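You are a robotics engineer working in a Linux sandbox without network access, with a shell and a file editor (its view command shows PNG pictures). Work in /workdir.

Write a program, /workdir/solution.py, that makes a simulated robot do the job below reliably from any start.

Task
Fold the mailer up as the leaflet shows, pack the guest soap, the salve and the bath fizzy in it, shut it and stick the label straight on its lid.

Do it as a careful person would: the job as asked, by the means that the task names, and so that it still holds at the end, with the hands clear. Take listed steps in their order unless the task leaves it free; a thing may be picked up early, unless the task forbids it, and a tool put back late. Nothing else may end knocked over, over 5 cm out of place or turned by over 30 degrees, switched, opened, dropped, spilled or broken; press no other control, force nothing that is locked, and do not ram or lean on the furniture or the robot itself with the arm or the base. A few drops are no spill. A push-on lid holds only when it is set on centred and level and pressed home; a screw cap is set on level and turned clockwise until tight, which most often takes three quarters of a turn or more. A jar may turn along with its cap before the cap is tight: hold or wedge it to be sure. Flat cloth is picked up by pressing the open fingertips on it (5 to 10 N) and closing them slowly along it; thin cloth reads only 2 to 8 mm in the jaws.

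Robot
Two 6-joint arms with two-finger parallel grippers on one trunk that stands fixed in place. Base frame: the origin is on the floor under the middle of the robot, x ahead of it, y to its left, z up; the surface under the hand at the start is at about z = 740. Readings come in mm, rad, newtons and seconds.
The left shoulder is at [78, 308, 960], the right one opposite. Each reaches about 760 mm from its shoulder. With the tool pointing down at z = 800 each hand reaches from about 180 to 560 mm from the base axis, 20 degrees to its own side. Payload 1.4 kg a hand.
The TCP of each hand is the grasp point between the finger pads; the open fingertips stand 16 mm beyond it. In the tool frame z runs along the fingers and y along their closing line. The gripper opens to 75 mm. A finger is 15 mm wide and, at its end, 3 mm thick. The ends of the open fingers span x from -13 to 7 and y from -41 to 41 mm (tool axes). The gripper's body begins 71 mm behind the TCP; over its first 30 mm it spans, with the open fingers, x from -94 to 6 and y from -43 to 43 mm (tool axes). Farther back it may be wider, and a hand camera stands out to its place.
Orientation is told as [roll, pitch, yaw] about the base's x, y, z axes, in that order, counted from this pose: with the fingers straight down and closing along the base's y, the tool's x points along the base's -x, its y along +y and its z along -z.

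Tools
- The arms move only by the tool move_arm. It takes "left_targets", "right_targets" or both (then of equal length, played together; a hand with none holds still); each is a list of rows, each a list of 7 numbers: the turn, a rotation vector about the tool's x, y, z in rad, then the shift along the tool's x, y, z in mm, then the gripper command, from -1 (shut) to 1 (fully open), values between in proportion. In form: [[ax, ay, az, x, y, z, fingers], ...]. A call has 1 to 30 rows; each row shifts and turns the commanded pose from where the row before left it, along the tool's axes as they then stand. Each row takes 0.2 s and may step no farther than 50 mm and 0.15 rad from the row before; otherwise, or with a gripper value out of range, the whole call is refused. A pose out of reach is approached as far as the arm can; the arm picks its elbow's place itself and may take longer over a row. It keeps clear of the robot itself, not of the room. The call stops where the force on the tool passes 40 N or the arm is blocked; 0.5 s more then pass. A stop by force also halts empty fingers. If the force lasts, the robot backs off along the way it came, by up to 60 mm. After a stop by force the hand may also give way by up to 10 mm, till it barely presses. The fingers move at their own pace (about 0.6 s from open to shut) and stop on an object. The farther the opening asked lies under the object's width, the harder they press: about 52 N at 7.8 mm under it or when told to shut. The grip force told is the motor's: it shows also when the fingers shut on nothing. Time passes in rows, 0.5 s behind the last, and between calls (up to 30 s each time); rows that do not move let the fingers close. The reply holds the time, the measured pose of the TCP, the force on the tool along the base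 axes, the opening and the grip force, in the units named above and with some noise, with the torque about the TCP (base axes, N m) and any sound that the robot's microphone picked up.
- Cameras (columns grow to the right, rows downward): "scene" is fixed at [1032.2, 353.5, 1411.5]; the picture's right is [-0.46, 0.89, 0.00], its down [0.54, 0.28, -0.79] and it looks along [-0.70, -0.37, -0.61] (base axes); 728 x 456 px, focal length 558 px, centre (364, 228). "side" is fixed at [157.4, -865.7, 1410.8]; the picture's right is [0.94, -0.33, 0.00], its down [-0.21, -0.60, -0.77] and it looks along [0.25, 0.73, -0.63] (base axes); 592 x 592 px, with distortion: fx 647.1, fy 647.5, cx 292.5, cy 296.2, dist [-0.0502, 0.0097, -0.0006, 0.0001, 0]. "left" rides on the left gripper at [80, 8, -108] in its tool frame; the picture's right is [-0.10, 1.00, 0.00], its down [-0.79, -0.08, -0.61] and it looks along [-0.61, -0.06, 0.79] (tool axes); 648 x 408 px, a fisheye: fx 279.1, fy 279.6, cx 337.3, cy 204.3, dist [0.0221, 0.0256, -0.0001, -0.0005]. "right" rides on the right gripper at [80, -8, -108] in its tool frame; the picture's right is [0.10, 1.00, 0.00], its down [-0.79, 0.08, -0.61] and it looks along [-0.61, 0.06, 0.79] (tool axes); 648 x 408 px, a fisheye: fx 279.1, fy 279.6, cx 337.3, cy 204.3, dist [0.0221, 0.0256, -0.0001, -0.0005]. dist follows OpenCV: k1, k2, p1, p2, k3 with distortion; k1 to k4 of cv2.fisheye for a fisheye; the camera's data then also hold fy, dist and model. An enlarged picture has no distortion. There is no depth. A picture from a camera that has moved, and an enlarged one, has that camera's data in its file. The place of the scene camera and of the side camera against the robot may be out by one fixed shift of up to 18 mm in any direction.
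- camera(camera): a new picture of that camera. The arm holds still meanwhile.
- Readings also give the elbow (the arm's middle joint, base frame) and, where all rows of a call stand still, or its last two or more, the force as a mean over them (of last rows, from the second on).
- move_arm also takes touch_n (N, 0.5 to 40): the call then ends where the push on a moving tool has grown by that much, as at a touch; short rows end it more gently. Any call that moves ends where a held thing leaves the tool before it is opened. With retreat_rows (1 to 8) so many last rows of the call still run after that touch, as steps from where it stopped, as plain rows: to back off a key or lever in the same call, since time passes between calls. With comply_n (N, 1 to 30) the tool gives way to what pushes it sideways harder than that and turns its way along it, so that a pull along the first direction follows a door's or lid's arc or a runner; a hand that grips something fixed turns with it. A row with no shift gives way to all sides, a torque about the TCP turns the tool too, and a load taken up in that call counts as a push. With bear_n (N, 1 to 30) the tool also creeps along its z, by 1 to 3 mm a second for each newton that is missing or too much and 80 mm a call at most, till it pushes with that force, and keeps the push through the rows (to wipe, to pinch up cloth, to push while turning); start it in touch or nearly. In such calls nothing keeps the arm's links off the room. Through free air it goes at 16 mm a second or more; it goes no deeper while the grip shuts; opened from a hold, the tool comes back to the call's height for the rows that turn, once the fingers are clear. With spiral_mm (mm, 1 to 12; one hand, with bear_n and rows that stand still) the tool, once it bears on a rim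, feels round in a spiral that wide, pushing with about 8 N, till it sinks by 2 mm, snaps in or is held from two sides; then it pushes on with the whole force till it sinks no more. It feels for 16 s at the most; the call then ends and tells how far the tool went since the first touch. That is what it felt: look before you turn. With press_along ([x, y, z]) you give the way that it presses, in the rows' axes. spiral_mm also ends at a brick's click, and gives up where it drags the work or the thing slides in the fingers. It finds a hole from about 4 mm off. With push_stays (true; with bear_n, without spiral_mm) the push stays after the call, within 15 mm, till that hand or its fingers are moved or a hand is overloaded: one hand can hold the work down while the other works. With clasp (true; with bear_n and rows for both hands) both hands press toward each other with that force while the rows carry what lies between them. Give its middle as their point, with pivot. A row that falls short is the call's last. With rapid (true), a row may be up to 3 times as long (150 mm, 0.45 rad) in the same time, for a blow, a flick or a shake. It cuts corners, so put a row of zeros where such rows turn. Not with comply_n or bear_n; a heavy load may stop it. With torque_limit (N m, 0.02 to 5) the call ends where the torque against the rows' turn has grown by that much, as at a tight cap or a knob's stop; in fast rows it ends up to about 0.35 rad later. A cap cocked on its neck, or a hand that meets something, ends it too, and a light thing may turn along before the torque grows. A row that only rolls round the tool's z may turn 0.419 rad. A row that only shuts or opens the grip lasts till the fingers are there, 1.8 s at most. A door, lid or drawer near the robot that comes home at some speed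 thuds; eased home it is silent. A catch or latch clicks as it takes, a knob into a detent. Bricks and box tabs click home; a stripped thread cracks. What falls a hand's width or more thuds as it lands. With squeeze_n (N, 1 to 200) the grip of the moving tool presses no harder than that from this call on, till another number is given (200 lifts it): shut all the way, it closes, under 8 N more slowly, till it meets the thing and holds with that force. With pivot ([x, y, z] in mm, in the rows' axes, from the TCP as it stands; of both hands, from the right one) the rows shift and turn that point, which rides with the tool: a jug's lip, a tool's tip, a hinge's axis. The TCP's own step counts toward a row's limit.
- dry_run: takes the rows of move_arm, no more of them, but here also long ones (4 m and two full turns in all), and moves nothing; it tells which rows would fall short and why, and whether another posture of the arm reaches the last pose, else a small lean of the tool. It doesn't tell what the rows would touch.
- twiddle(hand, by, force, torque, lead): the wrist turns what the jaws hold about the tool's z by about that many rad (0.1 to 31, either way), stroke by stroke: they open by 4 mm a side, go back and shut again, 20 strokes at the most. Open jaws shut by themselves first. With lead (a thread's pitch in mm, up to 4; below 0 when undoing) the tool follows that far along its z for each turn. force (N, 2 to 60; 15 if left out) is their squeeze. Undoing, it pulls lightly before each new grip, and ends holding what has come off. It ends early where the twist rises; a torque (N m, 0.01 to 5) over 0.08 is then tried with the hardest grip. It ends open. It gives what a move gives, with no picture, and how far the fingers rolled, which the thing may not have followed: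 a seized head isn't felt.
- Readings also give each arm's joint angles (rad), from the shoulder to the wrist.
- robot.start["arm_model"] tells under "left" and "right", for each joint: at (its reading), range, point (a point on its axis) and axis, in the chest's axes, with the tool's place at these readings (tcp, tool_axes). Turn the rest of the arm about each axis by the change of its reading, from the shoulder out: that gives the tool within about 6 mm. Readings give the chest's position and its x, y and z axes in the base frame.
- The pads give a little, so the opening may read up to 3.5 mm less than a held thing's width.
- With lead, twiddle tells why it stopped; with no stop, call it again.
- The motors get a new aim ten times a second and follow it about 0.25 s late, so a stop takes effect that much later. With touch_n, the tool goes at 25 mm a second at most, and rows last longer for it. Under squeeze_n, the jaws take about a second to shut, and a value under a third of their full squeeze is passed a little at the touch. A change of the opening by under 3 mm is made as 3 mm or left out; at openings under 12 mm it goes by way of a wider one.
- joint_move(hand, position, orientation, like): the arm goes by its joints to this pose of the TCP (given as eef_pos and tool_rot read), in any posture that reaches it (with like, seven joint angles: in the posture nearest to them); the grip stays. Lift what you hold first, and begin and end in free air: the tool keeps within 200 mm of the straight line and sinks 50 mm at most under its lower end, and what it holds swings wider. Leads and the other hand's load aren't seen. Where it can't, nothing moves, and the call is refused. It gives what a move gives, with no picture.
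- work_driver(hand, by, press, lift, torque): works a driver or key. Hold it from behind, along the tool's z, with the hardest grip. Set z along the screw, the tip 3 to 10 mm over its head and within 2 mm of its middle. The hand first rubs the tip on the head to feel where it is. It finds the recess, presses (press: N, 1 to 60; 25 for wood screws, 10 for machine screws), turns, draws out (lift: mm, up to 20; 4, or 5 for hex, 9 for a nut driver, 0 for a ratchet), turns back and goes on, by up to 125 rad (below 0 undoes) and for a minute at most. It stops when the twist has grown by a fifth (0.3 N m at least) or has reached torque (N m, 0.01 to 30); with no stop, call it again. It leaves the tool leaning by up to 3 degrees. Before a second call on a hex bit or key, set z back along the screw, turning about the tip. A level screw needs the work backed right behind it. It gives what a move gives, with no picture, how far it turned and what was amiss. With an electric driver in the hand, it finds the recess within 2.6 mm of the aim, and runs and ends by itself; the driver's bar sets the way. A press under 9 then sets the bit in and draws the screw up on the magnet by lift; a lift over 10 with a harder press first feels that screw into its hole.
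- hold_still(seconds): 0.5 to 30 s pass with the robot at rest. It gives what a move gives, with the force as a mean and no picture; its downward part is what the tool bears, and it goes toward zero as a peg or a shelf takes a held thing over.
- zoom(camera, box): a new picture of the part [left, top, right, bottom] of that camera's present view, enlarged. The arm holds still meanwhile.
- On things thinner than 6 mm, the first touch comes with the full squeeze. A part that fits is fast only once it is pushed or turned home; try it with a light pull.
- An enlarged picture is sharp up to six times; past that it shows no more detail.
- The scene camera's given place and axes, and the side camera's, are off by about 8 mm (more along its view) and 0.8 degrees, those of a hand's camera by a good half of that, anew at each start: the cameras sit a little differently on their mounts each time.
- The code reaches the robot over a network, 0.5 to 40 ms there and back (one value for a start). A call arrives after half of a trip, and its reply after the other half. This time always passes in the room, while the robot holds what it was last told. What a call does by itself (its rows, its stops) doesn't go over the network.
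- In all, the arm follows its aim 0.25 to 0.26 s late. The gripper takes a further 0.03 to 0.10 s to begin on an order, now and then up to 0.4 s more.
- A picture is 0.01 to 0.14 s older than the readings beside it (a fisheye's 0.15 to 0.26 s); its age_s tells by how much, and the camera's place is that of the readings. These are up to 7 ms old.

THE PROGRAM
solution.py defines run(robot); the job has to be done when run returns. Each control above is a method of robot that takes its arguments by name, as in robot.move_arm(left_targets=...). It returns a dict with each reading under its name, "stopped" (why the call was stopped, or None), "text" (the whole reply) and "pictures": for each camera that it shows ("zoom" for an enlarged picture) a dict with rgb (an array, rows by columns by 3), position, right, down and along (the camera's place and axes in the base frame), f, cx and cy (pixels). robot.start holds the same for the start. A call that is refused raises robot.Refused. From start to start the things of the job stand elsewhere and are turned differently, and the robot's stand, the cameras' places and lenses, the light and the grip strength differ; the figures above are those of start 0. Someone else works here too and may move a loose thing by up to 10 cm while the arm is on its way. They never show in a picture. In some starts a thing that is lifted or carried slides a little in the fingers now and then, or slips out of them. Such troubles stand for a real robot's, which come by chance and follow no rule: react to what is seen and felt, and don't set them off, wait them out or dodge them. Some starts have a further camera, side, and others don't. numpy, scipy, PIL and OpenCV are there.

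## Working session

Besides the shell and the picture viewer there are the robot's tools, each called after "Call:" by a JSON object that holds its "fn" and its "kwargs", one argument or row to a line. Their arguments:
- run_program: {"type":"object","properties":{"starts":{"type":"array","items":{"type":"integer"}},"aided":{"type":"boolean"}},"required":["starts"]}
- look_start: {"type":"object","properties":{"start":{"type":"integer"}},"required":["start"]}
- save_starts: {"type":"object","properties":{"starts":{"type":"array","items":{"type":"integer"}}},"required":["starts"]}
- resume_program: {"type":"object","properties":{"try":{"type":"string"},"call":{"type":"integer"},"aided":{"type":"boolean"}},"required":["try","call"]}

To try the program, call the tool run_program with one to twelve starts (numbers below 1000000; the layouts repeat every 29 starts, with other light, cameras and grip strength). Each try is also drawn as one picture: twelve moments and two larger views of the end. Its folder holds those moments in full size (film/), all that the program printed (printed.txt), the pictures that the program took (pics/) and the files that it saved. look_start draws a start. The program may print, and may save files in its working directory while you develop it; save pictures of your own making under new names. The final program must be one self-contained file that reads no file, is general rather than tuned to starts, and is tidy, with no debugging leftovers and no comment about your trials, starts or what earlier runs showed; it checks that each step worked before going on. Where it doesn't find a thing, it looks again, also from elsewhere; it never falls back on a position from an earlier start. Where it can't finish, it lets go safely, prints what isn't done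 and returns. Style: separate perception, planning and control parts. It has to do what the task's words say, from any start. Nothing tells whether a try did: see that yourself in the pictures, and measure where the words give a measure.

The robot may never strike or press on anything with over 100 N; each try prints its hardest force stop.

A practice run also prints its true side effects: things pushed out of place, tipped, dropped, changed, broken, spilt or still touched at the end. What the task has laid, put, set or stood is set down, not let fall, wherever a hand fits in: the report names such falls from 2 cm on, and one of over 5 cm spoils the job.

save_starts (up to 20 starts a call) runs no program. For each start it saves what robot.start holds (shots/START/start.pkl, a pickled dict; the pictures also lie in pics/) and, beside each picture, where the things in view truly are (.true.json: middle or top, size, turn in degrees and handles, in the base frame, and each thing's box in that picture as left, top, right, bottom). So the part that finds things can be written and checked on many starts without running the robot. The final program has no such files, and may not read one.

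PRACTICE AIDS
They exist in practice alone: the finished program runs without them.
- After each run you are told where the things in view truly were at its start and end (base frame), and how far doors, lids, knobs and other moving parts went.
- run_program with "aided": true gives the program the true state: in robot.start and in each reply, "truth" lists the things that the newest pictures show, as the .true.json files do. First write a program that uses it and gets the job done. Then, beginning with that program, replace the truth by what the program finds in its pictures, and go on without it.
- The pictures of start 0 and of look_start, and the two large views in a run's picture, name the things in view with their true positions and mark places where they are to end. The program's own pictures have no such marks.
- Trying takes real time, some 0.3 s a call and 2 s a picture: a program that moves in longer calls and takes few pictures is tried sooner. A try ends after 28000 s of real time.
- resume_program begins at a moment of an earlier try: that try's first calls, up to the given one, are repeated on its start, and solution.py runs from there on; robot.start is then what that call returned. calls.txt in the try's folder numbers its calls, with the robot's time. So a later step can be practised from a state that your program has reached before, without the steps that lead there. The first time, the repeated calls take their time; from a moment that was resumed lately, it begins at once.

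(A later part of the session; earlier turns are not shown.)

```bash
cd /workdir && cat src/50_control.py src/60_job.py exp/dev.py
```

```text
# ======================================================================================
# Control
# ======================================================================================

def read_tip(reply, hand):
    """A hand's fingertip pose as its motors tell it."""
    roll, pitch, yaw = reply[f"{hand}_tool_rot"]
    axes = (rotation((0, 0, yaw)) @ rotation((0, pitch, 0)) @ rotation((roll, 0, 0))
            @ np.diag([-1.0, 1.0, -1.0]))
    return pose(reply[f"{hand}_eef_pos"], axes) @ pose(TIP_FROM_TCP)


class Rig:
    """Moves the hands to true poses and takes pictures whose cameras stand at true poses."""

    ROW_SECONDS, ROWS_PER_CALL = 0.2, 30

    def __init__(self, robot):
        self.robot = robot
        self.readings = {k: v for k, v in robot.start.items() if k != "pictures"}
        self.lenses = {name: View(picture) for name, picture in robot.start["pictures"].items()}
        self.fixed = {name: np.eye(4) for name in self.lenses if name not in HANDS}
        self.command = {hand: self.read(hand) for hand in HANDS}
        self.opening = {hand: FULL_GAP for hand in HANDS}
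        self.models = {hand: ArmModel(hand, inverse(self.read(hand)) @ self.lenses[hand].pose)
                       for hand in HANDS}

    def read(self, hand):
        return read_tip(self.readings, hand)

    def tip(self, hand):
        return self.models[hand].true_pose(self.read(hand))

    def aim(self, hand):
        return self.models[hand].true_pose(self.command[hand])

    def gap(self, hand):
        return self.readings[f"{hand}_finger_gap"]

    def force(self, hand):
        return np.array(self.readings[f"{hand}_contact_force"])

    def note(self, reply):
        self.readings.update({k: v for k, v in reply.items() if k != "pictures"})
        return reply["stopped"]

    def camera_pose(self, camera):
        if camera in HANDS:
            return self.models[camera].camera_on(self.tip(camera))
        return self.fixed[camera] @ self.lenses[camera].pose

    def look(self, camera, points=None):
        """A new picture; with points, an enlarged one that just holds them."""
        lens = self.lenses[camera]
        told = self.read(camera) @ self.models[camera].mount if camera in HANDS else lens.pose
        true = self.camera_pose(camera)
        if points is None:
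            view = View(self.robot.camera(camera=camera)["pictures"][camera])
        else:
            pixels = lens.pixels(apply(lens.pose @ inverse(true), points))
            low = np.clip(pixels.min(0), 0, lens.size - 24)
            high = np.clip(pixels.max(0), low + 24, lens.size)
            box = [int(v) for v in (*low, *high)]
            view = View(self.robot.zoom(camera=camera, box=box)["pictures"]["zoom"])
        view.pose = true @ inverse(told) @ view.pose
        return view

    def wait(self, seconds=0.5):
        self.note(self.robot.hold_still(seconds=seconds))

    def move(self, paths, speed=150.0, **options):
        """Play a list of (true pose, opening) for one hand or both; returns why it stopped."""
        aims = subdivide({hand: [(self.aim(hand), self.opening[hand])] + path for hand, path in paths.items()},
                         speed * self.ROW_SECONDS, 0.13)
        aims = subdivide({hand: [(self.command[hand], self.opening[hand])]
                          + [(within_reach(hand, self.models[hand].read_pose(tip)), opening)
                             for tip, opening in rows] for hand, rows in aims.items()}, 46, 0.145)
        for first in range(0, len(next(iter(aims.values()))), self.ROWS_PER_CALL):
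            stopped = self.play({hand: rows[first:first + self.ROWS_PER_CALL]
                                 for hand, rows in aims.items()}, **options)
            if stopped:
                return stopped
        return None

    def jump(self, hand, tip):
        """Go by the joints to a pose in free air, after which the commanded pose is known for sure."""
        read = self.models[hand].read_pose(tip)
        axes = read[:3, :3] @ np.diag([-1.0, 1.0, -1.0])
        turns = np.arctan2(axes[2, 1], axes[2, 2]), -np.arcsin(axes[2, 0]), np.arctan2(axes[1, 0], axes[0, 0])
        self.note(self.robot.joint_move(hand=hand, position=apply(read, -TIP_FROM_TCP).tolist(),
                                        orientation=[float(turn) for turn in turns]))
        self.command[hand] = read

    def play(self, aims, **options):
        """One call of move_arm through these (read pose, opening) rows."""
        trails, targets = {}, {}
        for hand, rows in aims.items():
            trails[hand] = [self.command[hand]] + [aim for aim, _ in rows]
            tcps = [tip @ pose(-TIP_FROM_TCP) for tip in trails[hand]]
            steps = [inverse(a) @ b for a, b in zip(tcps, tcps[1:])]
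            targets[f"{hand}_targets"] = [
                [*rotation_vector(step[:3, :3]).tolist(), *step[:3, 3].tolist(),
                 float(np.clip(2 * opening / FULL_GAP - 1, -1, 1))]
                for step, (_, opening) in zip(steps, rows)]
        stopped = self.note(self.robot.move_arm(**targets, **options))
        for hand, rows in aims.items():
            self.command[hand], self.opening[hand] = rows[-1]
            if stopped:
                self.command[hand], row = nearest_on(trails[hand], self.read(hand))
                self.opening[hand] = rows[row][1]
                if "now the measured one" in stopped:
                    self.command[hand] = self.read(hand)
            if f"{hand} hand out of reach" in self.readings["text"]:
                self.command[hand], stopped = self.read(hand), stopped or "out of reach"
        return stopped


def subdivide(paths, *longest):
    """Rows that lead along paths of (pose, opening) in step, none longer than these mm and rad."""
    rows = {hand: [] for hand in paths}
    for index in range(1, max(map(len, paths.values()))):
        legs = {hand: (path + index * path[-1:])[index - 1:index + 1] for hand, path in paths.items()}
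        spans = np.array([separation(start[0], end[0]) for start, end in legs.values()])
        count = max(1, int(np.ceil((spans / longest).max())))
        for hand, ((start, was), (end, opening)) in legs.items():
            rows[hand] += [(blend(start, end, share), was + share * (opening - was))
                           for share in np.arange(1, count + 1) / count]
    return rows


def nearest_on(trail, reached):
    """The pose on a trail of poses that lies nearest to the reached one, and its row."""
    shares = np.linspace(0, 1, 21)
    candidates = [(blend(a, b, share), row)
                  for row, (a, b) in enumerate(zip(trail, trail[1:])) for share in shares]
    return min(candidates, key=lambda c: np.hypot(*np.multiply(separation(c[0], reached), (1, 100))))


# ======================================================================================
# The job
# ======================================================================================

class Job:
    def __init__(self, robot):
        self.rig = Rig(robot)
        self.room = Room()
        self.box = on_table(0, 0, 0)
        self.angles = {}
        self.last = {}

    def travel(self, goals, opening=0.0):
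        rig = self.rig
        paths = {}
        for hand, goal in goals.items():
            other = OTHER[hand]
            obstacles = np.vstack([other_arm_balls(other, rig.tip(other), rig.opening[other]),
                                   mailer_balls(self.box, self.angles)])
            poses, shortfall = self.room.route(hand, rig.aim(hand), goal, max(opening, rig.opening[hand]), obstacles)
            if shortfall > 0:
                print('route short', hand, round(shortfall))
            paths[hand] = [(p, opening) for p in poses]
        return rig.move(paths, 230)

    def path(self, hand, stroke):
        return [(pushing(hand, self.box @ step.pose, self.box[:3, :3] @ step.force), step.opening)
                for step in for_hand(hand, stroke)]

    def here(self, hand):
        """The waypoint at which a hand is aimed now."""
        step = Waypoint((0, 0, 0), 0, opening=self.rig.opening[hand])
        return for_hand(hand, [step.but(pose=inverse(self.box) @ self.rig.aim(hand))])[0]

    def rebase(self, box):
        """The box is found to be here; what the hands were last told stays the same in the room."""
        change = inverse(box) @ self.box
        for hand, step in self.last.items():
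            step = for_hand(hand, [step])[0]
            self.last[hand] = for_hand(hand, [step.but(pose=change @ step.pose)])[0]
        self.box = box

    def go_both(self, strokes, speed=50, **options):
        self.last.update({hand: stroke[-1] for hand, stroke in strokes.items()})
        return self.rig.move({hand: self.path(hand, stroke) for hand, stroke in strokes.items()}, speed, **options)

    def go(self, hand, stroke, speed=50, **options):
        return self.go_both({hand: stroke}, speed, **options)

    def do(self, hand, stroke, speed=50, **options):
        """Travel to a stroke's start, and play it."""
        self.travel({hand: self.path(hand, stroke[:1])[0][0]}, stroke[0].opening)
        return self.go(hand, stroke, speed, **options)

    def withdraw(self, hand, *shifts):
        self.go(hand, [self.last[hand].but(shift, force=np.zeros(3)) for shift in shifts], 120)

    def rest(self, *hands):
        self.travel({hand: rest_pose(hand) for hand in hands or HANDS})

    @contextlib.contextmanager
    def pinned(self, hand, spots, stroke, *folds, against=(0, 0)):
        """This hand holds the mailer down, out of the way of the other's stroke and of these folds."""
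        other = OTHER[hand]
        obstacles = np.vstack([mailer_balls(self.box, self.angles | fold) for fold in ({}, *folds)]
                              + [other_arm_balls(other, self.box @ step.pose, step.opening)
                                 for step in for_hand(other, stroke)])
        pin = plan_pin(self.room, hand, self.box, spots, obstacles[obstacles[:, 2] > TABLE_Z + 5], against)
        self.do(hand, pin, 80)
        yield
        self.go(hand, pin[1::-1], 120)

    def shift_box(self, goal, tolerance=6):
        for _ in range(6):
            strokes = drag(inverse(self.box) @ goal)
            if max(separation(stroke[1].pose, stroke[-2].pose)[0] for stroke in strokes.values()) < tolerance:
                break
            paths = {hand: self.path(hand, strokes[hand]) for hand in HANDS}
            self.travel({hand: paths[hand][0][0] for hand in HANDS})
            self.rig.move({hand: paths[hand][1:2] for hand in HANDS}, 100)
            self.rig.move({hand: paths[hand][2:-2] for hand in HANDS}, 30)
            self.rig.move({hand: paths[hand][-2:] for hand in HANDS}, 120)
            self.observe()
        self.rest()

    def carry_box(self, hand, goal):
        self.box = goal
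        self.go(hand, [self.last[hand]])

    def fold_walls(self, goal):
        lift = lift_edge((135, 176), (1, 0), -90, 48, 40)
        with self.pinned("left", [(x, 172) for x in (30, 50, 70)], lift, against=(-1, 0)):
            self.do("right", lift)
            self.mark("lift", "right flap")
        flat, bent, slack, leant = plan_heave(self.room, "right", self.box, goal)
        heave = swing_lid(flat, bent)
        with self.pinned("left", [(10, -20)], heave, {"back": bent[0]}):
            self.do("right", scoop_flap() + [holding_flap(*flat, 14), heave[0]] + heave)
            self.rig.wait(SETTING_TIME)
            self.mark(f"heave {flat} {bent}", "back")
            self.go("right", swing_lid(bent, slack, effort=0), 80)
        self.angles["back"] = slack[0]
        self.rest("left")
        self.carry_box("right", goal)
        catch = catch_front_wall()
        self.do("left", catch[:1])
        self.go("right", [holding_flap(*leant).but((0, 0, 10))])
        self.mark("tilt", "back", "front")
        self.go("left", catch[1:3])
        self.go_both({"left": catch[3:] + [anchor_front_wall(62)], "right": [holding_flap(*slack).but((0, 6, 0))]})
        self.mark("catch", "front")

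    def set_walls(self):
        start, bent, slack = plan_second_heave(self.room, "right", self.box)
        self.go("right", [self.last["right"].but(opening=14), holding_flap(*start, 14)] + 2 * [holding_flap(*start)])
        self.go("right", swing_lid(start, bent))
        self.rig.wait(SETTING_TIME)
        self.mark(f"swing {bent}", "back")
        self.go("right", swing_lid(bent, slack, effort=0) + leave_flap(slack), 80)
        self.go("left", [anchor_front_wall(104)])
        self.rig.wait(SETTING_TIME)
        self.mark("front set", "front")
        self.go("left", [anchor_front_wall(62)])
        self.leave_front_wall("left")

    def take_front_wall(self, hand, goal):
        self.observe("front")
        wall = self.angles["front"]
        around = holding_front(max(wall, 68), opening=36)
        around = around.but(holding_front(wall).pose[:3, 3] - around.pose[:3, 3])
        self.do(hand, [around.but((0, -4, 0), back=45), around.but((0, -4, 0)), around.but(opening=0.0)])
        self.mark("pinched")
        self.go(hand, [holding_front(100).but((0, 0, 5))])
        self.mark("stood")
        self.carry_box(hand, goal)
        self.go(hand, [holding_front(90).but(force=2 * DOWN)])
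        self.angles["front"] = 87

    def leave_front_wall(self, hand):
        held = self.last[hand].but(force=np.zeros(3))
        self.go(hand, [held] + [held.but((0, -4, 0), back, opening=44) for back in (0, 40)], 80)

    def fold_ears(self, hand, degrees):
        for wall in ("front", "back"):
            self.observe(wall)
            push, leave = fold_ear(wall, self.angles[wall], degrees)
            self.do(hand, push)
            self.rig.wait(SETTING_TIME)
            self.mark("ear", f"{hand} {wall} ear", wall)
            self.go(hand, leave, 80)

    def fold_side(self, hand):
        holder = OTHER[hand]
        self.observe()
        level, scoop = self.here(holder), scoop_wing()
        self.do(hand, scoop[:1])
        self.go(holder, [level.but(pose=turn_about((98, 0, 0), (0, 1, 0), 9) @ level.pose)])
        self.mark("rolled up", f"{hand} inner")
        self.go(hand, scoop[1:3])
        self.go_both({hand: scoop[3:], holder: [level]})
        self.mark("pinch", f"{hand} inner")
        self.go(hand, raise_wing())
        self.rig.wait(SETTING_TIME)
        self.mark("raised", f"{hand} inner")
        self.go(hand, leave_wing(), 80)
        self.mark("left", f"{hand} inner")

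    def roll_side(self, hand):
        self.do(hand, roll_wing())
        for step in squeeze_wing():
            self.go(hand, [step], 20)
        self.mark("rolled", f"{hand} inner")

    def let_go(self, hand):
        apart = self.here(hand).but((0, 0, 4), opening=45)
        self.go(hand, [apart] * 3 + [apart.but(back=90)], 100)

    def fold_flap(self, hand, degrees):
        clamp = holding_tuck(0, 0, 22, -12, 40)
        self.do(OTHER[hand], [clamp.but(back=75), clamp, clamp.but(opening=0.0), clamp.but(opening=0.0, force=5 * DOWN)])
        push, leave = fold_ear("lid", 89, degrees)
        self.do(hand, push)
        self.rig.wait(SETTING_TIME)
        self.mark("flap")
        self.go(hand, leave, 80)
        self.mark("off")

    def survey(self):
        rig = self.rig
        self.travel({hand: rest_pose(hand) for hand in HANDS})
        blank, score = find_blank([rig.look(camera) for camera in rig.lenses])
        sightings = []
        for hand in HANDS:
            for goal in survey_poses(hand, blank):
                self.travel({hand: goal})
                rig.wait()
                seen = locate_camera(rig.look(hand), blank)
                if seen is not None:
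                    sightings.append((hand, rig.read(hand), seen))
            self.travel({hand: rest_pose(hand)})
        self.box, error = calibrate(rig.models, sightings, blank)
        self.sightings = sightings
        print("survey", round(score, 2), len(sightings), round(error, 2), place_of(self.box).round(1))
        corners = apply(self.box, [(x, y, 0) for x in (-230, 230) for y in (-130, 280)])
        for camera in rig.fixed:
            view = rig.look(camera, corners)
            seen = locate_camera(view, self.box)
            if seen is not None:
                rig.fixed[camera] = self.box @ seen @ inverse(view.pose)


import pickle, base64, zlib
np.set_printoptions(suppress=True, linewidth=170, precision=1)
SHORT={'front wall':'front','back wall':'back','lid':'lid'}
def tname(n):
    n=n.replace('mailer ','')
    return SHORT.get(n,n.replace('wall top','top').replace(' wall','').replace('lid wing','flap').replace('lid ','').replace('tuck flap','tuck'))
def abbr(n): return ''.join(w[0] for w in n.split()) if ' ' in n else n
class Counter:
    def __init__(s,robot,n=0): s._r=robot; s.n=n; s.start=robot.start; s.Refused=robot.Refused; s.truth=robot.start.get('truth',[]); s.log=open('log.txt','w')
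    def __getattr__(s,k):
        f=getattr(s._r,k)
        def g(**kw):
            r=f(**kw); s.n+=1
            if 'truth' in r: s.truth=r['truth']
            extra=[l for l in r['text'].split('\n') if not l.startswith(('left_','right_','clock','chest','left joints','right joints','taken','stops so far','hardest press')) and 'times;' not in l]
            if extra and k!='dry_run': say('   [%d]'%s.n,' | '.join(extra)[:220])
            if 'passed its limit' in (r.get('stopped') or '') and ABORT[0]: raise SystemExit('force stop')
            return r
        return g
ABORT=[True]
LOG=[]
def say(*a):
    LOG.append(" ".join(str(x) for x in a).replace("np.float64","")); open('log.txt','w').write('\n'.join(LOG)+'\n')
print=say
def tangles(job): return {tname(t['name']):t['now'] for t in job.rig.robot.truth if 'now' in t}
def tbox(job):
    for t in job.rig.robot.truth:
        if t['name']=='mailer': return np.array([*t['centre'],t['yaw'],t['tilt']])
def status(job,tag,hands=HANDS):
    r=job.rig
    say(tag,*[f"{h[0].upper()}{apply(inverse(job.box),r.tip(h)[:3,3])} F{(r.force(h)@job.box[:3,:3]).round(0)} g{r.gap(h)}" for h in hands],'|',' '.join(f'{abbr(k)}={v:.0f}' for k,v in tangles(job).items() if abs(v)>0.5),'| box',tbox(job))
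NP=[0]
def peek(job,tag,at=(0,0,30),rad=150,cams=None):
    ims=[]
    for c in cams or job.rig.fixed:
        v=job.rig.look(c,None if c in HANDS else apply(job.box,np.array(at)+rad*np.r_[np.eye(3),-np.eye(3)]*[1,1,.6]))
        ims.append(cv2.resize(v.rgb,(int(v.size[0]*400/v.size[1]),400),interpolation=cv2.INTER_AREA))
    NP[0]+=1; cv2.imwrite(f'p{NP[0]:02d}_{tag}.png',np.hstack(ims)[:,:,::-1].astype(np.uint8))
def checkpoint(job,name):
    job.rig.wait(); r=job.rig
    lens={k:{**v.__dict__,'rgb':None} for k,v in r.lenses.items()}
    st=dict(n=r.robot.n,rig={k:v for k,v in r.__dict__.items() if k not in('robot','lenses','models')},lens=lens,models={h:m.__dict__ for h,m in r.models.items()},job={k:v for k,v in job.__dict__.items() if k!='rig'})
    pickle.dump(st,open(f'ck_{name}.pkl','wb')); say('CHECKPOINT',name,'call',r.robot.n)
def make(cls,d): o=cls.__new__(cls); o.__dict__.update(d); return o
def begin(robot):
    if not STATE: return Job(Counter(robot))
    st=pickle.loads(zlib.decompress(base64.b64decode(STATE)))
    rig=make(Rig,st['rig']); rig.robot=Counter(robot,st['n']); rig.lenses={k:make(View,v) for k,v in st['lens'].items()}; rig.models={k:make(ArmModel,v) for k,v in st['models'].items()}
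    job=make(Job,st['job']); job.rig=rig; return job
def fing(p,gap,toward):
    """pose such that the inner face of the finger on the `toward` side is at p's position"""
    s=np.sign(p[:3,1]@np.array(toward,float)); return p@pose((0,-s*gap/2,0))
def mv(job,speed=60,L=None,R=None,**kw):
    paths={}
    for h,pp in(('left',L),('right',R)):
        if pp is None: continue
        if not isinstance(pp,list): pp=[pp]
        g=job.rig.opening[h]; out=[]
        for p in pp:
            if isinstance(p,tuple): p,g=p
            m=joint_margin(h,job.box@p)
            if m<0.03: say('  !! margin',h,round(m,2),joint_angles(h,job.box@p).round(2).tolist())
            out.append((job.box@p,g))
        paths[h]=out
    return job.rig.move(paths,speed,**kw)
def tr(job,L=None,R=None,g=0):
    return job.travel({h:job.box@p for h,p in(('left',L),('right',R)) if p is not None},g)
def refind(job):
    ps=[]
    for h in HANDS:
        v=job.rig.look(h); s=locate_camera(v,job.box)
        if s is not None: b=v.pose@inverse(s); ps.append(place_of(b)); say(' refind',h,place_of(b),round(b[2,3],1))
    job.box=on_table(*np.mean(ps,0))
REC=[]
_play=Rig.play
def play(self,aims,**o):
    r=_play(self,aims,**o)
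    for h in aims: REC.append((h,self.command[h],self.read(h),self.force(h),np.array(self.readings[h+'_ft_torque']),r))
    pickle.dump(REC,open('rec.pkl','wb')); return r
Rig.play=play

def push(job,h,p,F): return inverse(job.box)@pushing(h,job.box@p,job.box[:3,:3]@np.array(F,float))
def anchor(job,h):
    r=job.rig; r.wait(); d=r.read(h)[:3,3]-r.command[h][:3,3]; z=r.command[h][:3,2]; r.command[h]=r.command[h].copy(); r.command[h][:3,3]+=z*(d@z); return round(float(d@z),1)
def tsee(job,name,cam='side'):
    c=apply(job.box,[*PANELS[name].outline.mean(0),10]); job.rig.look(cam,c+60*np.r_[np.eye(3),-np.eye(3)]); return tangles(job).get(name)
def edge_lift(job,h,name,pt,out,angs,force,lean,G,heading,side=0,speed=30,log=True):
    out=np.array([*out,0.]); lat=np.cross([0,0,1],out)
    def F(a,f,ex=0,z=0.5):
        fr=panel_frames(a)[name]; p=apply(fr,[*pt,0.5])+ex*out+[0,0,z-0.5]
        return push(job,h,fing(grip(p,heading,(out*lean+lat*side)[:2]),G,out),-f*fr[:3,:3]@out)
    k='R' if h=='right' else 'L'
    tr(job,**{k:F({},0,5,50)},g=G); mv(job,80,**{k:F({},0,5,7)}); mv(job,25,**{k:F({},0,5,-0.7)})
    mv(job,25,**{k:[F({},2,0,-0.7),F({},force,0,0)]}); status(job,name+' push',[h])
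    for a in angs:
        mv(job,speed,**{k:[F(b,force) for b in a]})
        if log: status(job,str(a[-1].values())[12:-1],[h])
    mv(job,100,**{k:[F(angs[-1][-1],0),F(angs[-1][-1],0,20,8)]}); status(job,'free',[h]); job.rig.wait(5); status(job,'wait',[])
    mv(job,100,**{k:F(angs[-1][-1],0,20,70)})
def dry(job,h,poses):
    r=job.rig; t=[p@pose(-TIP_FROM_TCP) for p in [r.command[h]]+poses]
    rows=[[*rotation_vector(s[:3,:3]).tolist(),*s[:3,3].tolist(),-1.] for s in(inverse(a)@b for a,b in zip(t,t[1:]))]
    return r.robot.dry_run(**{h+'_targets':rows})
def close(job,tag,cam,at,rad=15):
    v=job.rig.look(cam,apply(job.box,np.array(at)+rad*np.r_[np.eye(3),-np.eye(3)])); NP[0]+=1; cv2.imwrite(f'p{NP[0]:02d}_{tag}.png',v.rgb[:,:,::-1].astype(np.uint8))

def truth_of(job,*names):
    fr=panel_frames(job.angles)
    for n in names:
        for cam,rad in(('side',15),('scene',15),('side',40),('scene',40)):
          if n not in tangles(job) and cam in job.rig.fixed:
            c=apply(job.box@fr[n],[*PANELS[n].outline.mean(0),0]); job.rig.look(cam,c+rad*np.r_[np.eye(3),-np.eye(3)])
        job.angles.update(tangles(job))
def true_observe(job,*names):
    truth_of(job,*names)
    if tbox(job) is None: job.rig.look('scene')
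    b=tbox(job); job.box=on_table(b[0]+BOXOFF[0],b[1]+BOXOFF[1],b[3]); say('observe',b)
BOXOFF=[0,-1]; PEEK=set()
def mark(job,tag,*names):
    truth_of(job,*names); job.angles.update(tangles(job)); status(job,f'{tag} t{job.rig.readings["clock"]:.0f} #{job.rig.robot.n}')
    if tag in PEEK or 'all' in PEEK: peek(job,tag,(0,20,60),190,list(job.rig.fixed)[-1:])
Job.mark=mark
import io
class Pk(pickle.Pickler):
    def persistent_id(s,o): return o.__name__ if isinstance(o,type) and globals().get(o.__name__) is o else None
class Up(pickle.Unpickler):
    def persistent_load(s,n): return globals()[n]
def checkpoint(job,name):
    job.rig.wait(); r=job.rig; rb=r.robot; r.robot=None
    for v in r.lenses.values(): v.rgb=None
    f=io.BytesIO(); Pk(f).dump(job); r.robot=rb
    pickle.dump(dict(n=rb.n,blob=f.getvalue()),open(f'ck_{name}.pkl','wb')); say('CHECKPOINT',name,'call',rb.n)
_begin=begin
def begin(robot):
    st=pickle.loads(zlib.decompress(base64.b64decode(STATE))) if STATE else {}
    if 'blob' not in st: return _begin(robot)
    job=Up(io.BytesIO(st['blob'])).load(); job.rig.robot=Counter(robot,st['n']); return job
def est(job,h):
    rig=job.rig; q=joint_angles(h,rig.read(h)); t,P,D=arm_chain(q); tau=(joint_angles(h,rig.command[h])-q)*JOINT_STIFFNESS
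    W=1/(np.radians([.2,.25,.2,.35,.25,.4])*JOINT_STIFFNESS)
    return ((np.linalg.lstsq(np.cross(D,t[:3,3]-P)/1000*W[:,None],tau*W,rcond=None)[0]*(1,SIDE[h],1))@job.box[:3,:3]).round()
def tipat(job,h): return apply(inverse(job.box),job.rig.tip(h)[:3,3])

def true_room(job,feeder,tray,leaf,edge): job.room=Room(on_table(*feeder),on_table(*tray),on_table(leaf,0,-90),edge)
def truth_of(job,*names):
    job.rig.look(list(job.rig.fixed)[-1]) if tbox(job) is None or FRESH[0] else None
    FRESH[0]=False; T={tname(t['name']):t for t in job.rig.robot.truth if 'now' in t}; job.angles.update(tangles(job)); b=tbox(job); B=on_table(b[0],b[1],b[3])
    for w in('front','back'):
        ears=[n for n in T if n.endswith(w+' ear') or w=='back' and 'flap' in n]
        if w not in T and ears:
            def err(a):
                fr=panel_frames(job.angles|{w:a}); return sum(np.linalg.norm(apply(B@fr[n],[*(PANELS[n].outline.min(0)+PANELS[n].outline.max(0))/2,1.5])-T[n]['centre'])**2 for n in ears)
            job.angles[w]=float(min(np.arange(0,140),key=err))
FRESH=[True]
def true_observe(job,*names):
    FRESH[0]=True; truth_of(job); b=tbox(job); job.rebase(on_table(b[0]+BOXOFF[0],b[1]+BOXOFF[1],b[3])); say('observe',b,{n:job.angles.get(n) for n in names})
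Job.observe=true_observe
VIEWS=[]
def keep(job,tag,v):
    d=dict(v.__dict__); d['rgb']=cv2.imencode('.png',v.rgb.astype(np.uint8))[1]
    d.update(tag=tag,n=job.rig.robot.n,truth=job.rig.robot.truth,tips={h:(job.rig.tip(h),job.rig.gap(h)) for h in HANDS},box=job.box,angles=dict(job.angles))
    with open('views.pkl','ab') as f: pickle.dump(d,f)
def things(job):
    T=job.__dict__.setdefault('things',{})
    for t in list(job.rig.robot.start.get('truth',[]))*(not T)+list(job.rig.robot.truth):
        if t['name'] in GOODS or t['name']=='label': T[t['name']]=on_table(*t['centre'][:2],t['yaw'])@pose((0,0,t['centre'][2]-740-GOODS.get(t['name'],[0,0,0])[2]/2))
    return T
```

```bash
cd /workdir && for i in 38 39 40 41 42 43 44 45; do echo "--- e$i"; cat exp/e$i.py; done; cat build.py last.sh vw.py; echo; cat tmp/pl1.py
```

```text
--- e38
def run(robot):
    job=self=begin(robot); rig=job.rig
    PEEK.update(['ears','v7','lears','end'])
    G=job.box; job.set_walls(); job.observe(); job.mark('free'); checkpoint(job,'free'); job.take_front_wall('left',G); job.observe('back','front'); job.mark('stood'); checkpoint(job,'stood')
    job.fold_ears('right',142); job.observe('back'); job.mark('ears'); checkpoint(job,'ears')
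    st=stand_back_wall(self.angles['back']); self.do('right',st[:2])
    for i in range(2,len(st)): self.go('right',st[i:i+1],30); job.mark(f'v{i}')
    close(job,'v','right',(95,0,45),40); checkpoint(job,'v')
    self.leave_front_wall('left'); FRESH[0]=True; job.mark('alone')
    job.fold_ears('left',115); job.observe(); job.mark('lears'); checkpoint(job,'lears')
    w=holding_ears(56); job.do('left',[w.but(back=60),w,w.but(opening=8),holding_ears()]); job.mark('pinch')
    job.withdraw('right',(0,0,5),(30,0,50)); FRESH[0]=True; job.mark('end'); checkpoint(job,'end')
--- e39
def run(robot):
    job=self=begin(robot); rig=job.rig
    PEEK.update(['done'])
    for h in HANDS:
        w=Waypoint((92,-8,61),-30,(0,-8))
        job.do(h,[w.but((0,0,30)),w.but((0,0,5))])
        for n in (6,12,18,24,30): job.go(h,[w.but(force=n*DOWN)],20); job.mark(f'n{n}')
        rig.wait(4); job.go(h,[w.but((0,0,5)),w.but((0,0,40))]); job.mark('off'); job.rest(h)
    job.observe(); job.mark('done'); checkpoint(job,'done')
--- e40
def run(robot):
    job=self=begin(robot); rig=job.rig
    PEEK.update(['lean','flat','c1','c3','end'])
    w=steadying_lid(30); job.do('left',[w.but(back=55),w,steadying_lid(),steadying_lid()]); job.mark('hold')
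    job.go('right',[job.last['right'].but(opening=14,force=np.zeros(3)),holding_tuck(0,0,35,12,14),holding_tuck(0,0,35),holding_tuck(0,0,35)])
    job.go('right',[holding_tuck(0,t,35) for t in np.linspace(0,80,5)]); rig.wait(3); job.mark('lean')
    w=holding_tuck(0,44,35); job.go('right',[w,w.but(opening=36),w.but(back=55,opening=36)]); job.mark('free')
    st=roll_tuck(); job.do('right',st[:1])
    for i,w in enumerate(st[1:]): job.go('right',[w]); job.mark(f'r{i}')
    job.go('right',[w]); rig.wait(5); job.mark('flat'); checkpoint(job,'flat')
    w=steadying_lid(20); job.go('left',[w,w,w.but(back=55)]); job.rest('left'); job.observe()
    job.go('right',[holding_tuck(l,0,15,-39).but(force=5*DOWN) for l in(10,25,45)]); job.mark('fwd')
    for i,w in enumerate([pressing_lid(52,70,70),pressing_lid(63,70,70),pressing_lid(75,70,70),pressing_lid(91,70,70),pressing_lid(91,70,70,15)]): job.go('right',[w]); job.mark(f'c{i}')
    job.withdraw('right',(0,0,10),(0,0,60)); job.rest('right'); job.observe(); job.mark('end'); checkpoint(job,'end')
--- e41
def run(robot):
    job=self=begin(robot); rig=job.rig
    PEEK.update(['c4','c7','end'])
    w=steadying_lid(20); job.go('left',[w,w,w.but(back=55)]); job.rest('left')
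    st=lower_lid(); job.go('right',st[:2])
    for i,w in list(enumerate(st))[2:]: job.go('right',[w]); job.mark(f'c{i}')
    rig.wait(3); job.withdraw('right',(0,0,10),(0,0,90)); job.observe(); job.mark('up'); job.rest('right'); job.observe(); job.mark('end'); checkpoint(job,'end')
--- e42
def run(robot):
    job=self=begin(robot); rig=job.rig
    PEEK.update(['c3','end'])
    w=steadying_lid(30); job.do('left',[w.but(back=55),w,steadying_lid(),steadying_lid()])
    job.go('right',[job.last['right'].but(opening=14,force=np.zeros(3)),holding_tuck(0,0,35,12,14),holding_tuck(0,0,35),holding_tuck(0,0,35)])
    job.go('right',[holding_tuck(0,t,35) for t in np.linspace(0,80,5)]); rig.wait(3)
    w=holding_tuck(0,44,35); job.go('right',[w,w.but(opening=36),w.but(back=55,opening=36)])
    st=roll_tuck(); job.do('right',st[:6]); job.mark('roof'); checkpoint(job,'roof')
    w=steadying_lid(20); job.go('left',[w,w,w.but(back=55)],120); job.mark('alone')
    r=st[5]
    sw=[r.but(pose=turn_about((0,56.5,59.3),(1,0,0),a)@r.pose,force=3*DOWN) for a in(12,28,45)]
    st=sw+[pressing_lid(60,77,34,-48,3)]+lower_lid()[5:]
    job.travel({'left':rest_pose('left')})
    for i,w in list(enumerate(st)): job.go('right',[w]); job.mark(f'c{i}')
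    rig.wait(3); job.withdraw('right',(0,0,10),(0,0,90)); job.observe(); job.mark('up'); job.rest('right'); job.observe(); job.mark('end'); checkpoint(job,'end')
--- e43
def run(robot):
    job=self=begin(robot); rig=job.rig
    PEEK.update(['c4','end'])
    w=steadying_lid(20); job.go('left',[w,w,w.but(back=55)],120); job.rest('left')
    r=roll_tuck()[5]
    sw=[r.but(pose=turn_about((0,56.5,59.3),(1,0,0),a)@r.pose,force=3*DOWN) for a in(12,28,42)]
    job.go('right',sw)
    st=[pressing_lid(*a) for a in((62,72,32,-48,3),(77,72,32,-46,5),(78,74,33,-30,5),(78,76,38,-14,5),(79,78,48,0,5),(91,80,48,0,6),(91,80,48,0,20))]
    for i,w in list(enumerate(st)): job.go('right',[w]); job.mark(f'c{i}')
    rig.wait(3); job.withdraw('right',(0,0,10),(0,0,90)); job.observe(); job.mark('up'); job.rest(); job.observe(); job.mark('end'); checkpoint(job,'end')
--- e44
def run(robot):
    job=self=begin(robot); rig=job.rig; box=job.box
    def tl(tag,pic=True):
        if pic: b=job.box; job.box=box; peek(job,tag,(21,0,70),100); job.box=b
        t=[t for t in rig.robot.truth if t['name']=='label']; F=box@LABEL_SPOT
        say(tag,apply(inverse(F),rig.tip('right')[:3,3]),rig.gap('right'),est(job,'right'),*[(apply(inverse(F),k['centre']),{a:b for a,b in k.items() if a not in('name','centre','box','size')}) for k in t],tbox(job))
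    lab=on_table(502,-438,-72)@pose((0,0,75)); m,take,lay=plan_label(job.room,lab,box); say(m,take,lay)
    def W(F,st): return [w.but(pose=inverse(box)@F@w.pose) for w in st]
    job.do('right',W(lab,take_label(take)),squeeze_n=200); tl('took',0)
    st=W(box@LABEL_SPOT,lay_label(lay)); job.travel({'right':box@st[0].but((0,0,30)).pose}); job.go('right',st[:2]); tl('over'); checkpoint(job,'over')
    job.go('right',st[2:],30); tl('laid')
    p=Waypoint((-21,30,61),-60,(28,0)); job.do('left',[p.but((0,0,40)),p.but((0,0,5)),p.but(force=10*DOWN)]); checkpoint(job,'pressed')
    w=st[-1].but(opening=12); job.go('right',[w,w]); tl('open',0)
    job.go('right',[w.but((0,-10,0))],20); tl('b10',0); job.go('right',[w.but((0,-20,0))],20); tl('b20',0);job.go('right',[w.but((0,-40,0))],20); tl('b40')
    job.go('right',[w.but((0,-45,40))]); job.rest('right')
    for y in(11,-11,-33):
        q=p.but((0,y-28,0)); job.go('left',[job.last['left'].but((0,0,10),force=np.zeros(3)),q.but((0,0,10)),q.but(force=8*DOWN)])
    job.withdraw('left',(0,0,50)); job.rest('left'); tl('end'); checkpoint(job,'end')
--- e45
def run(robot):
    job=self=begin(robot); rig=job.rig; T=dict(things(job)); raw=[]
    look=rig.look
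    def lk(c,p=None):
        v=look(c,p); raw.append((c,v,rig.read(c) if c in HANDS else None)); return v
    rig.look=lk; job.survey(); del rig.look
    for c,v,r in raw:
        v.pose=rig.models[c].camera_on(rig.models[c].true_pose(r)) if c in HANDS else rig.fixed[c]@v.pose; keep(job,'survey '+c,v)
    say('true',tbox(job),{c:separation(f@job.box,job.box) for c,f in rig.fixed.items()})
    M=mailer_balls(job.box,{}); G={n:T[n] for n in GOODS}
    job.travel({'left':viewing_pose(job.room,'left',np.mean([g[:3,3] for g in G.values()],0),M),'right':viewing_pose(job.room,'right',T['label'][:3,3],M)}); rig.wait()
    for h in HANDS: keep(job,'over '+h,rig.look(h))
    job.rest(); checkpoint(job,'survey')
    job.room.furnish(T['label'],G,on_table(800,0,-90))
    for n,pit in zip(GOODS,((33,33),(0,20),(15,30))):
        m,tip,p=plan_pick(job.room,'left',n,G,pit,M); say(n,round(m),p)
        job.travel({'left':pose((0,0,55))@tip},70); rig.wait(); keep(job,'hover '+n,rig.look('left'))
    job.rest('left')
import sys, glob, base64, zlib, pickle
# build.py [experiment.py [checkpoint.pkl]]
src=''.join(open(f).read() for f in sorted(glob.glob('/workdir/src/*.py')))
open('/workdir/lib.py','w').write(src)
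if len(sys.argv)>1:
    st=''
    if len(sys.argv)>2:
        raw=open(sys.argv[2],'rb').read(); st=base64.b64encode(zlib.compress(raw)).decode(); print('resume at call',pickle.loads(raw)['n'])
    src+=f'\nSTATE="{st}"\n'+open('/workdir/exp/dev.py').read()+open(sys.argv[1]).read()
else: src=src.rstrip()+'\n'
compile(src,'solution.py','exec'); open('/workdir/solution.py','w').write(src)
#!/bin/bash
# last.sh [cols] [width]: print log of the newest run, montage of its peeks in tmp/m.png
cd /workdir; D=$(ls -d runs/* | tail -1); echo $D $(date +%H:%M); cat $D/log.txt | cut -c1-230; tail -5 $D/printed.txt | cut -c1-200
rm -f tmp/m.png; ls $D/p[0-9]*.png >/dev/null 2>&1 && python3 mont.py tmp/m.png ${1:-2} ${2:-800} $D/p[0-9]*.png
import sys; sys.path.insert(0,'/workdir')
from lib import *
import lib,pickle,glob,time
np.set_printoptions(suppress=True, linewidth=170, precision=1)
def load(d,want=''):
    out=[]
    with open(d+'/views.pkl','rb') as f:
        while True:
            try: x=pickle.load(f)
            except EOFError: return out
            if want in x['tag']:
                v=View.__new__(View); v.__dict__.update(x); v.rgb=cv2.imdecode(x['rgb'],1).astype(np.float32); out.append(v)
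def montage(ims,cols,w=480,name='/workdir/tmp/m.png'):
    ims=[cv2.resize(np.clip(i,0,255).astype(np.uint8),(w,int(i.shape[0]*w/i.shape[1])),interpolation=cv2.INTER_AREA) for i in ims]; h=max(i.shape[0] for i in ims)
    ims=[np.pad(i,((0,h-i.shape[0]),(0,0),(0,0))) for i in ims]; ims+=[ims[0]*0]*(-len(ims)%cols)
    cv2.imwrite(name,np.vstack([np.hstack(ims[i:i+cols]) for i in range(0,len(ims),cols)])[:,:,::-1])
def tr(V,name):
    for v in V:
        for t in v.truth:
            if t['name']==name: return np.array([*t['centre'][:2],t['yaw']])

import sys; sys.path.insert(0,'/workdir')
from lib import *
room=Room(on_table(500,-900,0),on_table(500,900,0),on_table(900,0,-90),100)
c=holding_tuck(0,0,22,-12,40); w=steadying_lid(30); e=holding_ears(56)
S={'catch':('l',catch_front_wall()+[anchor_front_wall(a) for a in(62,104)]),'front':('l',[holding_front(68).but(back=45),holding_front(100),holding_front(90).but(back=40)]),
'fe':('lr',sum(fold_ear('front',87,142),[])),'beR':('r',sum(fold_ear('back',55,142),[])),'beL':('l',sum(fold_ear('back',87,115),[])),'V':('r',stand_back_wall(55)),'hold':('l',[e.but(back=60),e,e.but(back=90)]),
'wing':('lr',scoop_wing()+raise_wing()+leave_wing()),'roll':('lr',roll_wing()+squeeze_wing()+[holding_side().but(back=90)]),'press':('lr',pressing_side(0)),
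'clamp':('lr',[c.but(back=75),c]),'flap':('lr',sum(fold_ear('lid',89,160),[])),'stdy':('l',[w.but(back=55),w]),'tuck':('r',[holding_tuck(0,t,35) for t in(0,40,80)]+[holding_tuck(0,44,35).but(back=55)]+roll_tuck()+lower_lid())}
print(' '*16,' '.join(f'{(k+h.upper() if len(hs)>1 else k):>6s}' for k,(hs,_) in S.items() for h in hs))
for b in [(385,y,-90) for y in(40,0,-40,-80,-130,-180)]+[(x,y,-90) for x in(365,410) for y in(0,-180)]+[(385,y,a) for a in(-80,-100) for y in(30,-30,-180)]:
    B=on_table(*b); print(f'{str(b):17s}'+' '.join(f'{min(room.margin(H,B@w.pose) for w in for_hand(H,st)):6.0f}' for k,(hs,st) in S.items() for H in[{'l':'left','r':'right'}[h] for h in hs]))
```

```bash
cd /workdir && cat des.py | head -120; wc -l sim.py des.py; python -c "
import pickle,numpy as np
np.set_printoptions(suppress=True,precision=0,linewidth=200)
import lib
L=pickle.load(open('tmp/layouts.pkl','rb'))
for k,v in L.items(): print(k,'box',lib.place_of(v['box']),'tray',lib.place_of(v['tray']),'label',lib.place_of(v['label']))
"
```

```text
"""design helpers"""
from sim import *
from scipy.optimize import differential_evolution
np.set_printoptions(suppress=True, linewidth=170, precision=1)
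FLIP=np.diag([-1.,1,1,1])
def mir(h,p): return p if h=='right' else FLIP@p@MIRROR
class Geo:
    joint=1
    def __init__(s,box,**kw):
        s.s=Sim(box=box,**kw); s.B=on_table(*box); m=s.s.m; m.geom_margin[m.geom_contype>1]=.045; m.opt.enableflags=0; m.opt.disableflags|=int(mujoco.mjtDisableBit.mjDSBL_MIDPHASE); m.body_margin[m.geom_bodyid[m.geom_contype>1]]=.045
        s.nm=[m.geom(i).name.rstrip('+-') for i in range(m.ngeom)]; s.q0=s.s.d.qpos.copy()
    def set(s,poses,angles):
        d=s.s.d; d.qpos[:]=s.q0; mg=99
        for i,h in enumerate(HANDS):
            if h in poses:
                p,g=poses[h]; p=s.B@p; d.qpos[8*i:8*i+6]=joint_angles(h,p)-[0,0,0,0,np.pi/2,0]; d.qpos[8*i+6:8*i+8]=g/2000; mg=min(mg,np.degrees(joint_margin(h,p)))
        for n,a in angles.items(): d.qpos[s.s.adr[s.s.names.index(n)]]=np.radians(a)
        mujoco.mj_kinematics(s.s.m,d); return mg
    def clear(s,poses,angles,ok=()):
        mg=s.set(poses,angles); m,d=s.s.m,s.s.d; mujoco.mj_collision(m,d); best=(30,''); ini=[h[0].upper() for h in poses]
        for (a,b),x in zip(d.contact.geom,d.contact.dist*1000):
            k=sorted((s.nm[a],s.nm[b])); x-=15*(k[1][0] in 'LR')+10*(k[1]=='beam')
            if x<best[0]:
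                if k[0][0] in ini and (k[1][0] in ini or k[1][0] not in 'LR') and not any(u in k[0] and v in k[1] for u,v in ok): best=(x,'/'.join(k))
        return min(best,(mg*1.5,'joint')) if s.joint else best
def search(geos,make,bounds,ok=(),seed=0,it=25,pop=8):
    def f(x,v=False):
        r=min((*g.clear(p,a,ok),i) for p,a in make(x) for i,g in enumerate(geos))
        return r if v else -r[0]
    r=differential_evolution(f,bounds,seed=seed,maxiter=it,popsize=pop,polish=False,tol=0); w=f(r.x,True)
    print(r.x.round(0),round(w[0],1),w[1:]); return r.x
WORK=[(380,-160,-90),(380,-10,-90)]; FLAT=[(290,-190,-90),(290,-10,-90),(335,-190,-90),(335,-10,-90)]
def margins(h,st,boxes):
    m,i,b=min((joint_margin(h,on_table(*b)@w.pose),i,b) for b in boxes for i,w in enumerate(for_hand(h,st)))
    return '' if m>.12 else f'!!margin {np.degrees(m):.0f} wp{i} {b} {np.degrees(joint_angles(h,on_table(*b)@for_hand(h,st)[i].pose)).round()}'
class D(Job):
    tips=False
    def __init__(s,**kw): s.sim=Sim(**kw); Job.__init__(s,s.sim); s.observe(); s.views=((-90,8),(0,8)); s.at=(60,0,70); s.span=190; s.boxes=WORK; s.snapping=()
    def observe(s,*a): B=on_table(*place_of(s.sim.frame())); s.box=B if s.box is None else s.box; s.rebase(B); s.angles=s.sim.angles()
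    def snap(s,tag): s.sim.snap(tag,s.views,s.at,s.span,250)
    def mark(s,tag,*a):
        print(s.sim.report(tag,s.tips),*[f'{h[0]}{apply(inverse(s.box),s.rig.tip(h)[:3,3])} g{s.rig.gap(h)}' for h in HANDS if s.tips==h[0].upper()])
        if tag in s.snapping: s.snap(tag)
    def play(s,h,st,tag='',each=False,snaps=(),go=False,**o):
        go or s.travel({h:s.path(h,st[:1])[0][0]},st[0].opening)
        for i,w in enumerate(st):
            s.go(h,[w],**o)
            if each and i>=each: print(' ',s.sim.report(f'{i}',h[0].upper()))
            if i in snaps or i-len(st) in snaps: s.snap(f'{tag}{i}')
        if tag: print(s.sim.report(tag),margins(h,st,s.boxes))
        return st
    def put(s,*b):
        a=s.sim.m.jnt_qposadr[s.sim.m.body('bottom').jntadr[0]]; s.sim.d.qpos[a:a+7]=[b[0]/1e3,b[1]/1e3,.74,cosd(b[2]/2),0,0,sind(b[2]/2)]; s.rig.wait(); s.observe()
def scene(box,feeder,leaf,tray=None,**kw):
    j=D(box=box,feeder=feeder,leaf=leaf,**{'k':1.6e-3,'mu':(1.7,.5,.5),**kw}); j.room=Room(on_table(*feeder),on_table(*(tray or (450,box[1]+350,0))),on_table(leaf,box[1],-90),100); return j
import traceback
def watch(job):
    mv=job.rig.move
    def f(paths,*a,**k):
        r=mv(paths,*a,**k); bad={k:v for k,v in job.sim.hits.items() if k[:3] in('LIM','FOR') or ('fin' not in k and v>.2)}
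        if bad:
            fr=[x for x in traceback.extract_stack() if x.filename.endswith('lib.py')]
            print('   !',bad,'<'.join(x.name for x in fr[::-1]),fr[0].line[:50] if fr else '',[np.degrees(joint_angles(h,p[-1][0])).round().astype(int).tolist() for h,p in paths.items()])
            for k in bad: del job.sim.hits[k]
        return r
    job.rig.move=f
  151 sim.py
   66 des.py
  217 total
0 box [ 312. -195.  -70.] tray [509. 196.   2.] label [ 348. -520. -123.]
1 box [418. -62. -76.] tray [504. 351. 130.] label [ 507. -433. -101.]
2 box [ 387. -167.  -59.] tray [394. 179.  58.] label [ 478. -509. -128.]
3 box [ 417.  -44. -102.] tray [576. 303. 112.] label [ 502. -438.  -72.]
4 box [ 323.  -90. -118.] tray [443. 257. 151.] label [ 447. -443. -106.]
5 box [ 437.  -54. -107.] tray [440. 303. 132.] label [ 568. -396. -124.]
6 box [ 226.  -90. -100.] tray [392. 370. 123.] label [ 388. -433.  -60.]
7 box [421. -43. -95.] tray [663. 266. -33.] label [ 602. -473.  -65.]
8 box [ 267. -109.  -61.] tray [367. 358.  80.] label [ 429. -409.  -63.]
9 box [ 259.  -78. -107.] tray [401. 340.   4.] label [ 341. -442. -103.]
10 box [268. -75. -61.] tray [394. 308. 120.] label [ 373. -353. -110.]
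11 box [ 260. -120.  -80.] tray [ 501.  262. -126.] label [ 358. -508.  -59.]
12 box [384.  -6. -85.] tray [369. 348. 106.] label [ 420. -360.  -58.]
13 box [ 273.  -21. -124.] tray [503. 327. 123.] label [ 356. -434.  -94.]
14 box [ 417. -109. -101.] tray [462. 262.  23.] label [ 548. -496.  -74.]
15 box [ 287. -198.  -57.] tray [480. 199.   4.] label [ 448. -500.  -82.]
16 box [432. -14. -86.] tray [559. 298.   6.] label [ 525. -379. -122.]
17 box [ 214. -201. -112.] tray [261. 213. 132.] label [ 432. -520.  -56.]
18 box [ 493.  -88. -122.] tray [560. 332. 158.] label [ 501. -384. -114.]
19 box [ 291.  -41. -114.] tray [519. 255. 115.] label [ 415. -429. -118.]
```

```bash
cd /workdir && cat > tmp/c1.py <<'EOF'
from vw import *
WOOD=np.array([175.,140,89])
PAL={"wood": (22,-45), "tray": (15,-31),"floor":(42,-48), "teal": (-55,-9), "green": (-14,-28), "pink": (33,-17), "white": (3,-8)}
COL=np.array([(150,110,60),(200,170,120),(110,60,30),(0,130,130),(0,255,0),(255,100,160),(255,255,255),(0,0,0)])
def tint(v):
    g=table_grid(10)[30:58,35:115]; p=v.pixels(g); c=sample(v.rgb,p); ok=v.shows(p)&is_wood(c)
    return WOOD/np.median(c[ok],0),ok.sum()
def classes(rgb):
    rgb=cv2.GaussianBlur(rgb,(0,0),0.8)+4
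    ab=100*np.log(rgb[...,::2]/rgb[...,1:2])
    k=cdist(ab.reshape(-1,2),list(PAL.values())).argmin(1).reshape(ab.shape[:2])
    return np.where((rgb[...,1]<np.where(k==6,95,25)),7,k)
if __name__=='__main__':
  ims=[]
  for s in (0,7,17):
    V=load(f'runs/074_start{s}'); st=pickle.load(open(f'shots/{s}/start.pkl','rb'))
    T={c:tint(View(p)) for c,p in st['pictures'].items()}; print(s,{c:(t[0].round(2).tolist(),int(t[1])) for c,t in T.items()})
    for v in V:
        if v.tag in('over right','hover salve'):
            im=v.rgb*T['right' if 'right' in v.tag else 'left'][0].astype(np.float32); ims+=[im,COL[classes(im)]]
  montage(ims,4,480)
EOF
PYTHONPATH=. python tmp/c1.py
```

```text
Traceback (most recent call last):
  File "/workdir/tmp/c1.py", line 1, in <module>
    from vw import *
  File "/workdir/vw.py", line 2, in <module>
    from lib import *
  File "/workdir/lib.py", line 12, in <module>
    import cv2
ModuleNotFoundError: No module named 'cv2'
```

View /workdir/tmp/m.png

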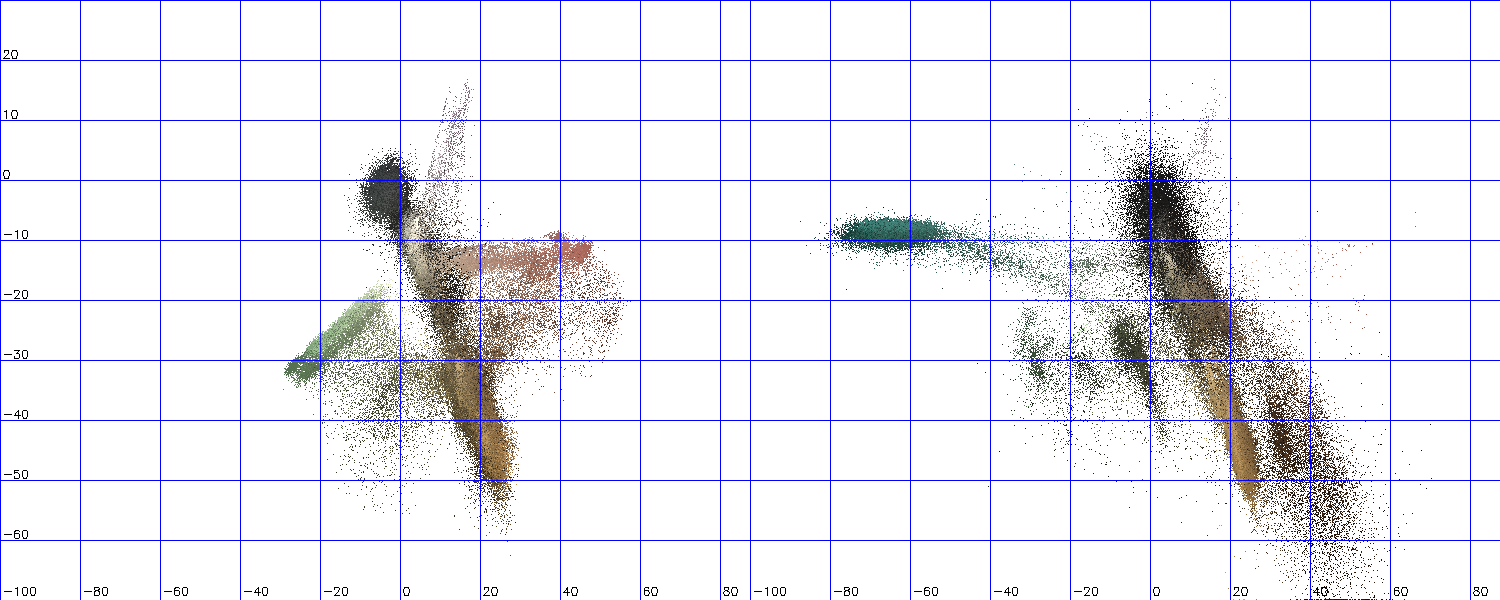

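```bash
cd /workdir && echo $PYTHONPATH; cat > py <<'EOF'
#!/bin/bash
cd /workdir; python build.py >/dev/null; PYTHONPATH=$PYTHONPATH:/workdir:/workdir/tmp OMP_NUM_THREADS=1 python "$@"
EOF
chmod +x py; sed -i 's/^cd \/workdir; python build.py >\/dev\/null;/cd \/workdir; cat src\/*.py > lib.py;/' py; ./py tmp/c1.py
```

```text
0 {'scene': ([0.98, 0.93, 0.86], 1338), 'right': ([0.94, 0.9, 0.84], 1335), 'left': ([0.86, 0.91, 0.88], 1212), 'side': ([1.0, 0.95, 0.91], 999)}
7 {'scene': ([1.1, 1.09, 0.99], 775), 'right': ([1.06, 1.04, 0.94], 1139), 'left': ([1.1, 1.05, 0.93], 1151), 'side': ([1.07, 1.08, 1.0], 802)}
17 {'scene': ([1.28, 1.22, 1.13], 1627), 'right': ([1.26, 1.22, 1.17], 1533), 'left': ([1.29, 1.21, 1.12], 1367), 'side': ([1.15, 1.11, 1.03], 1350)}
```

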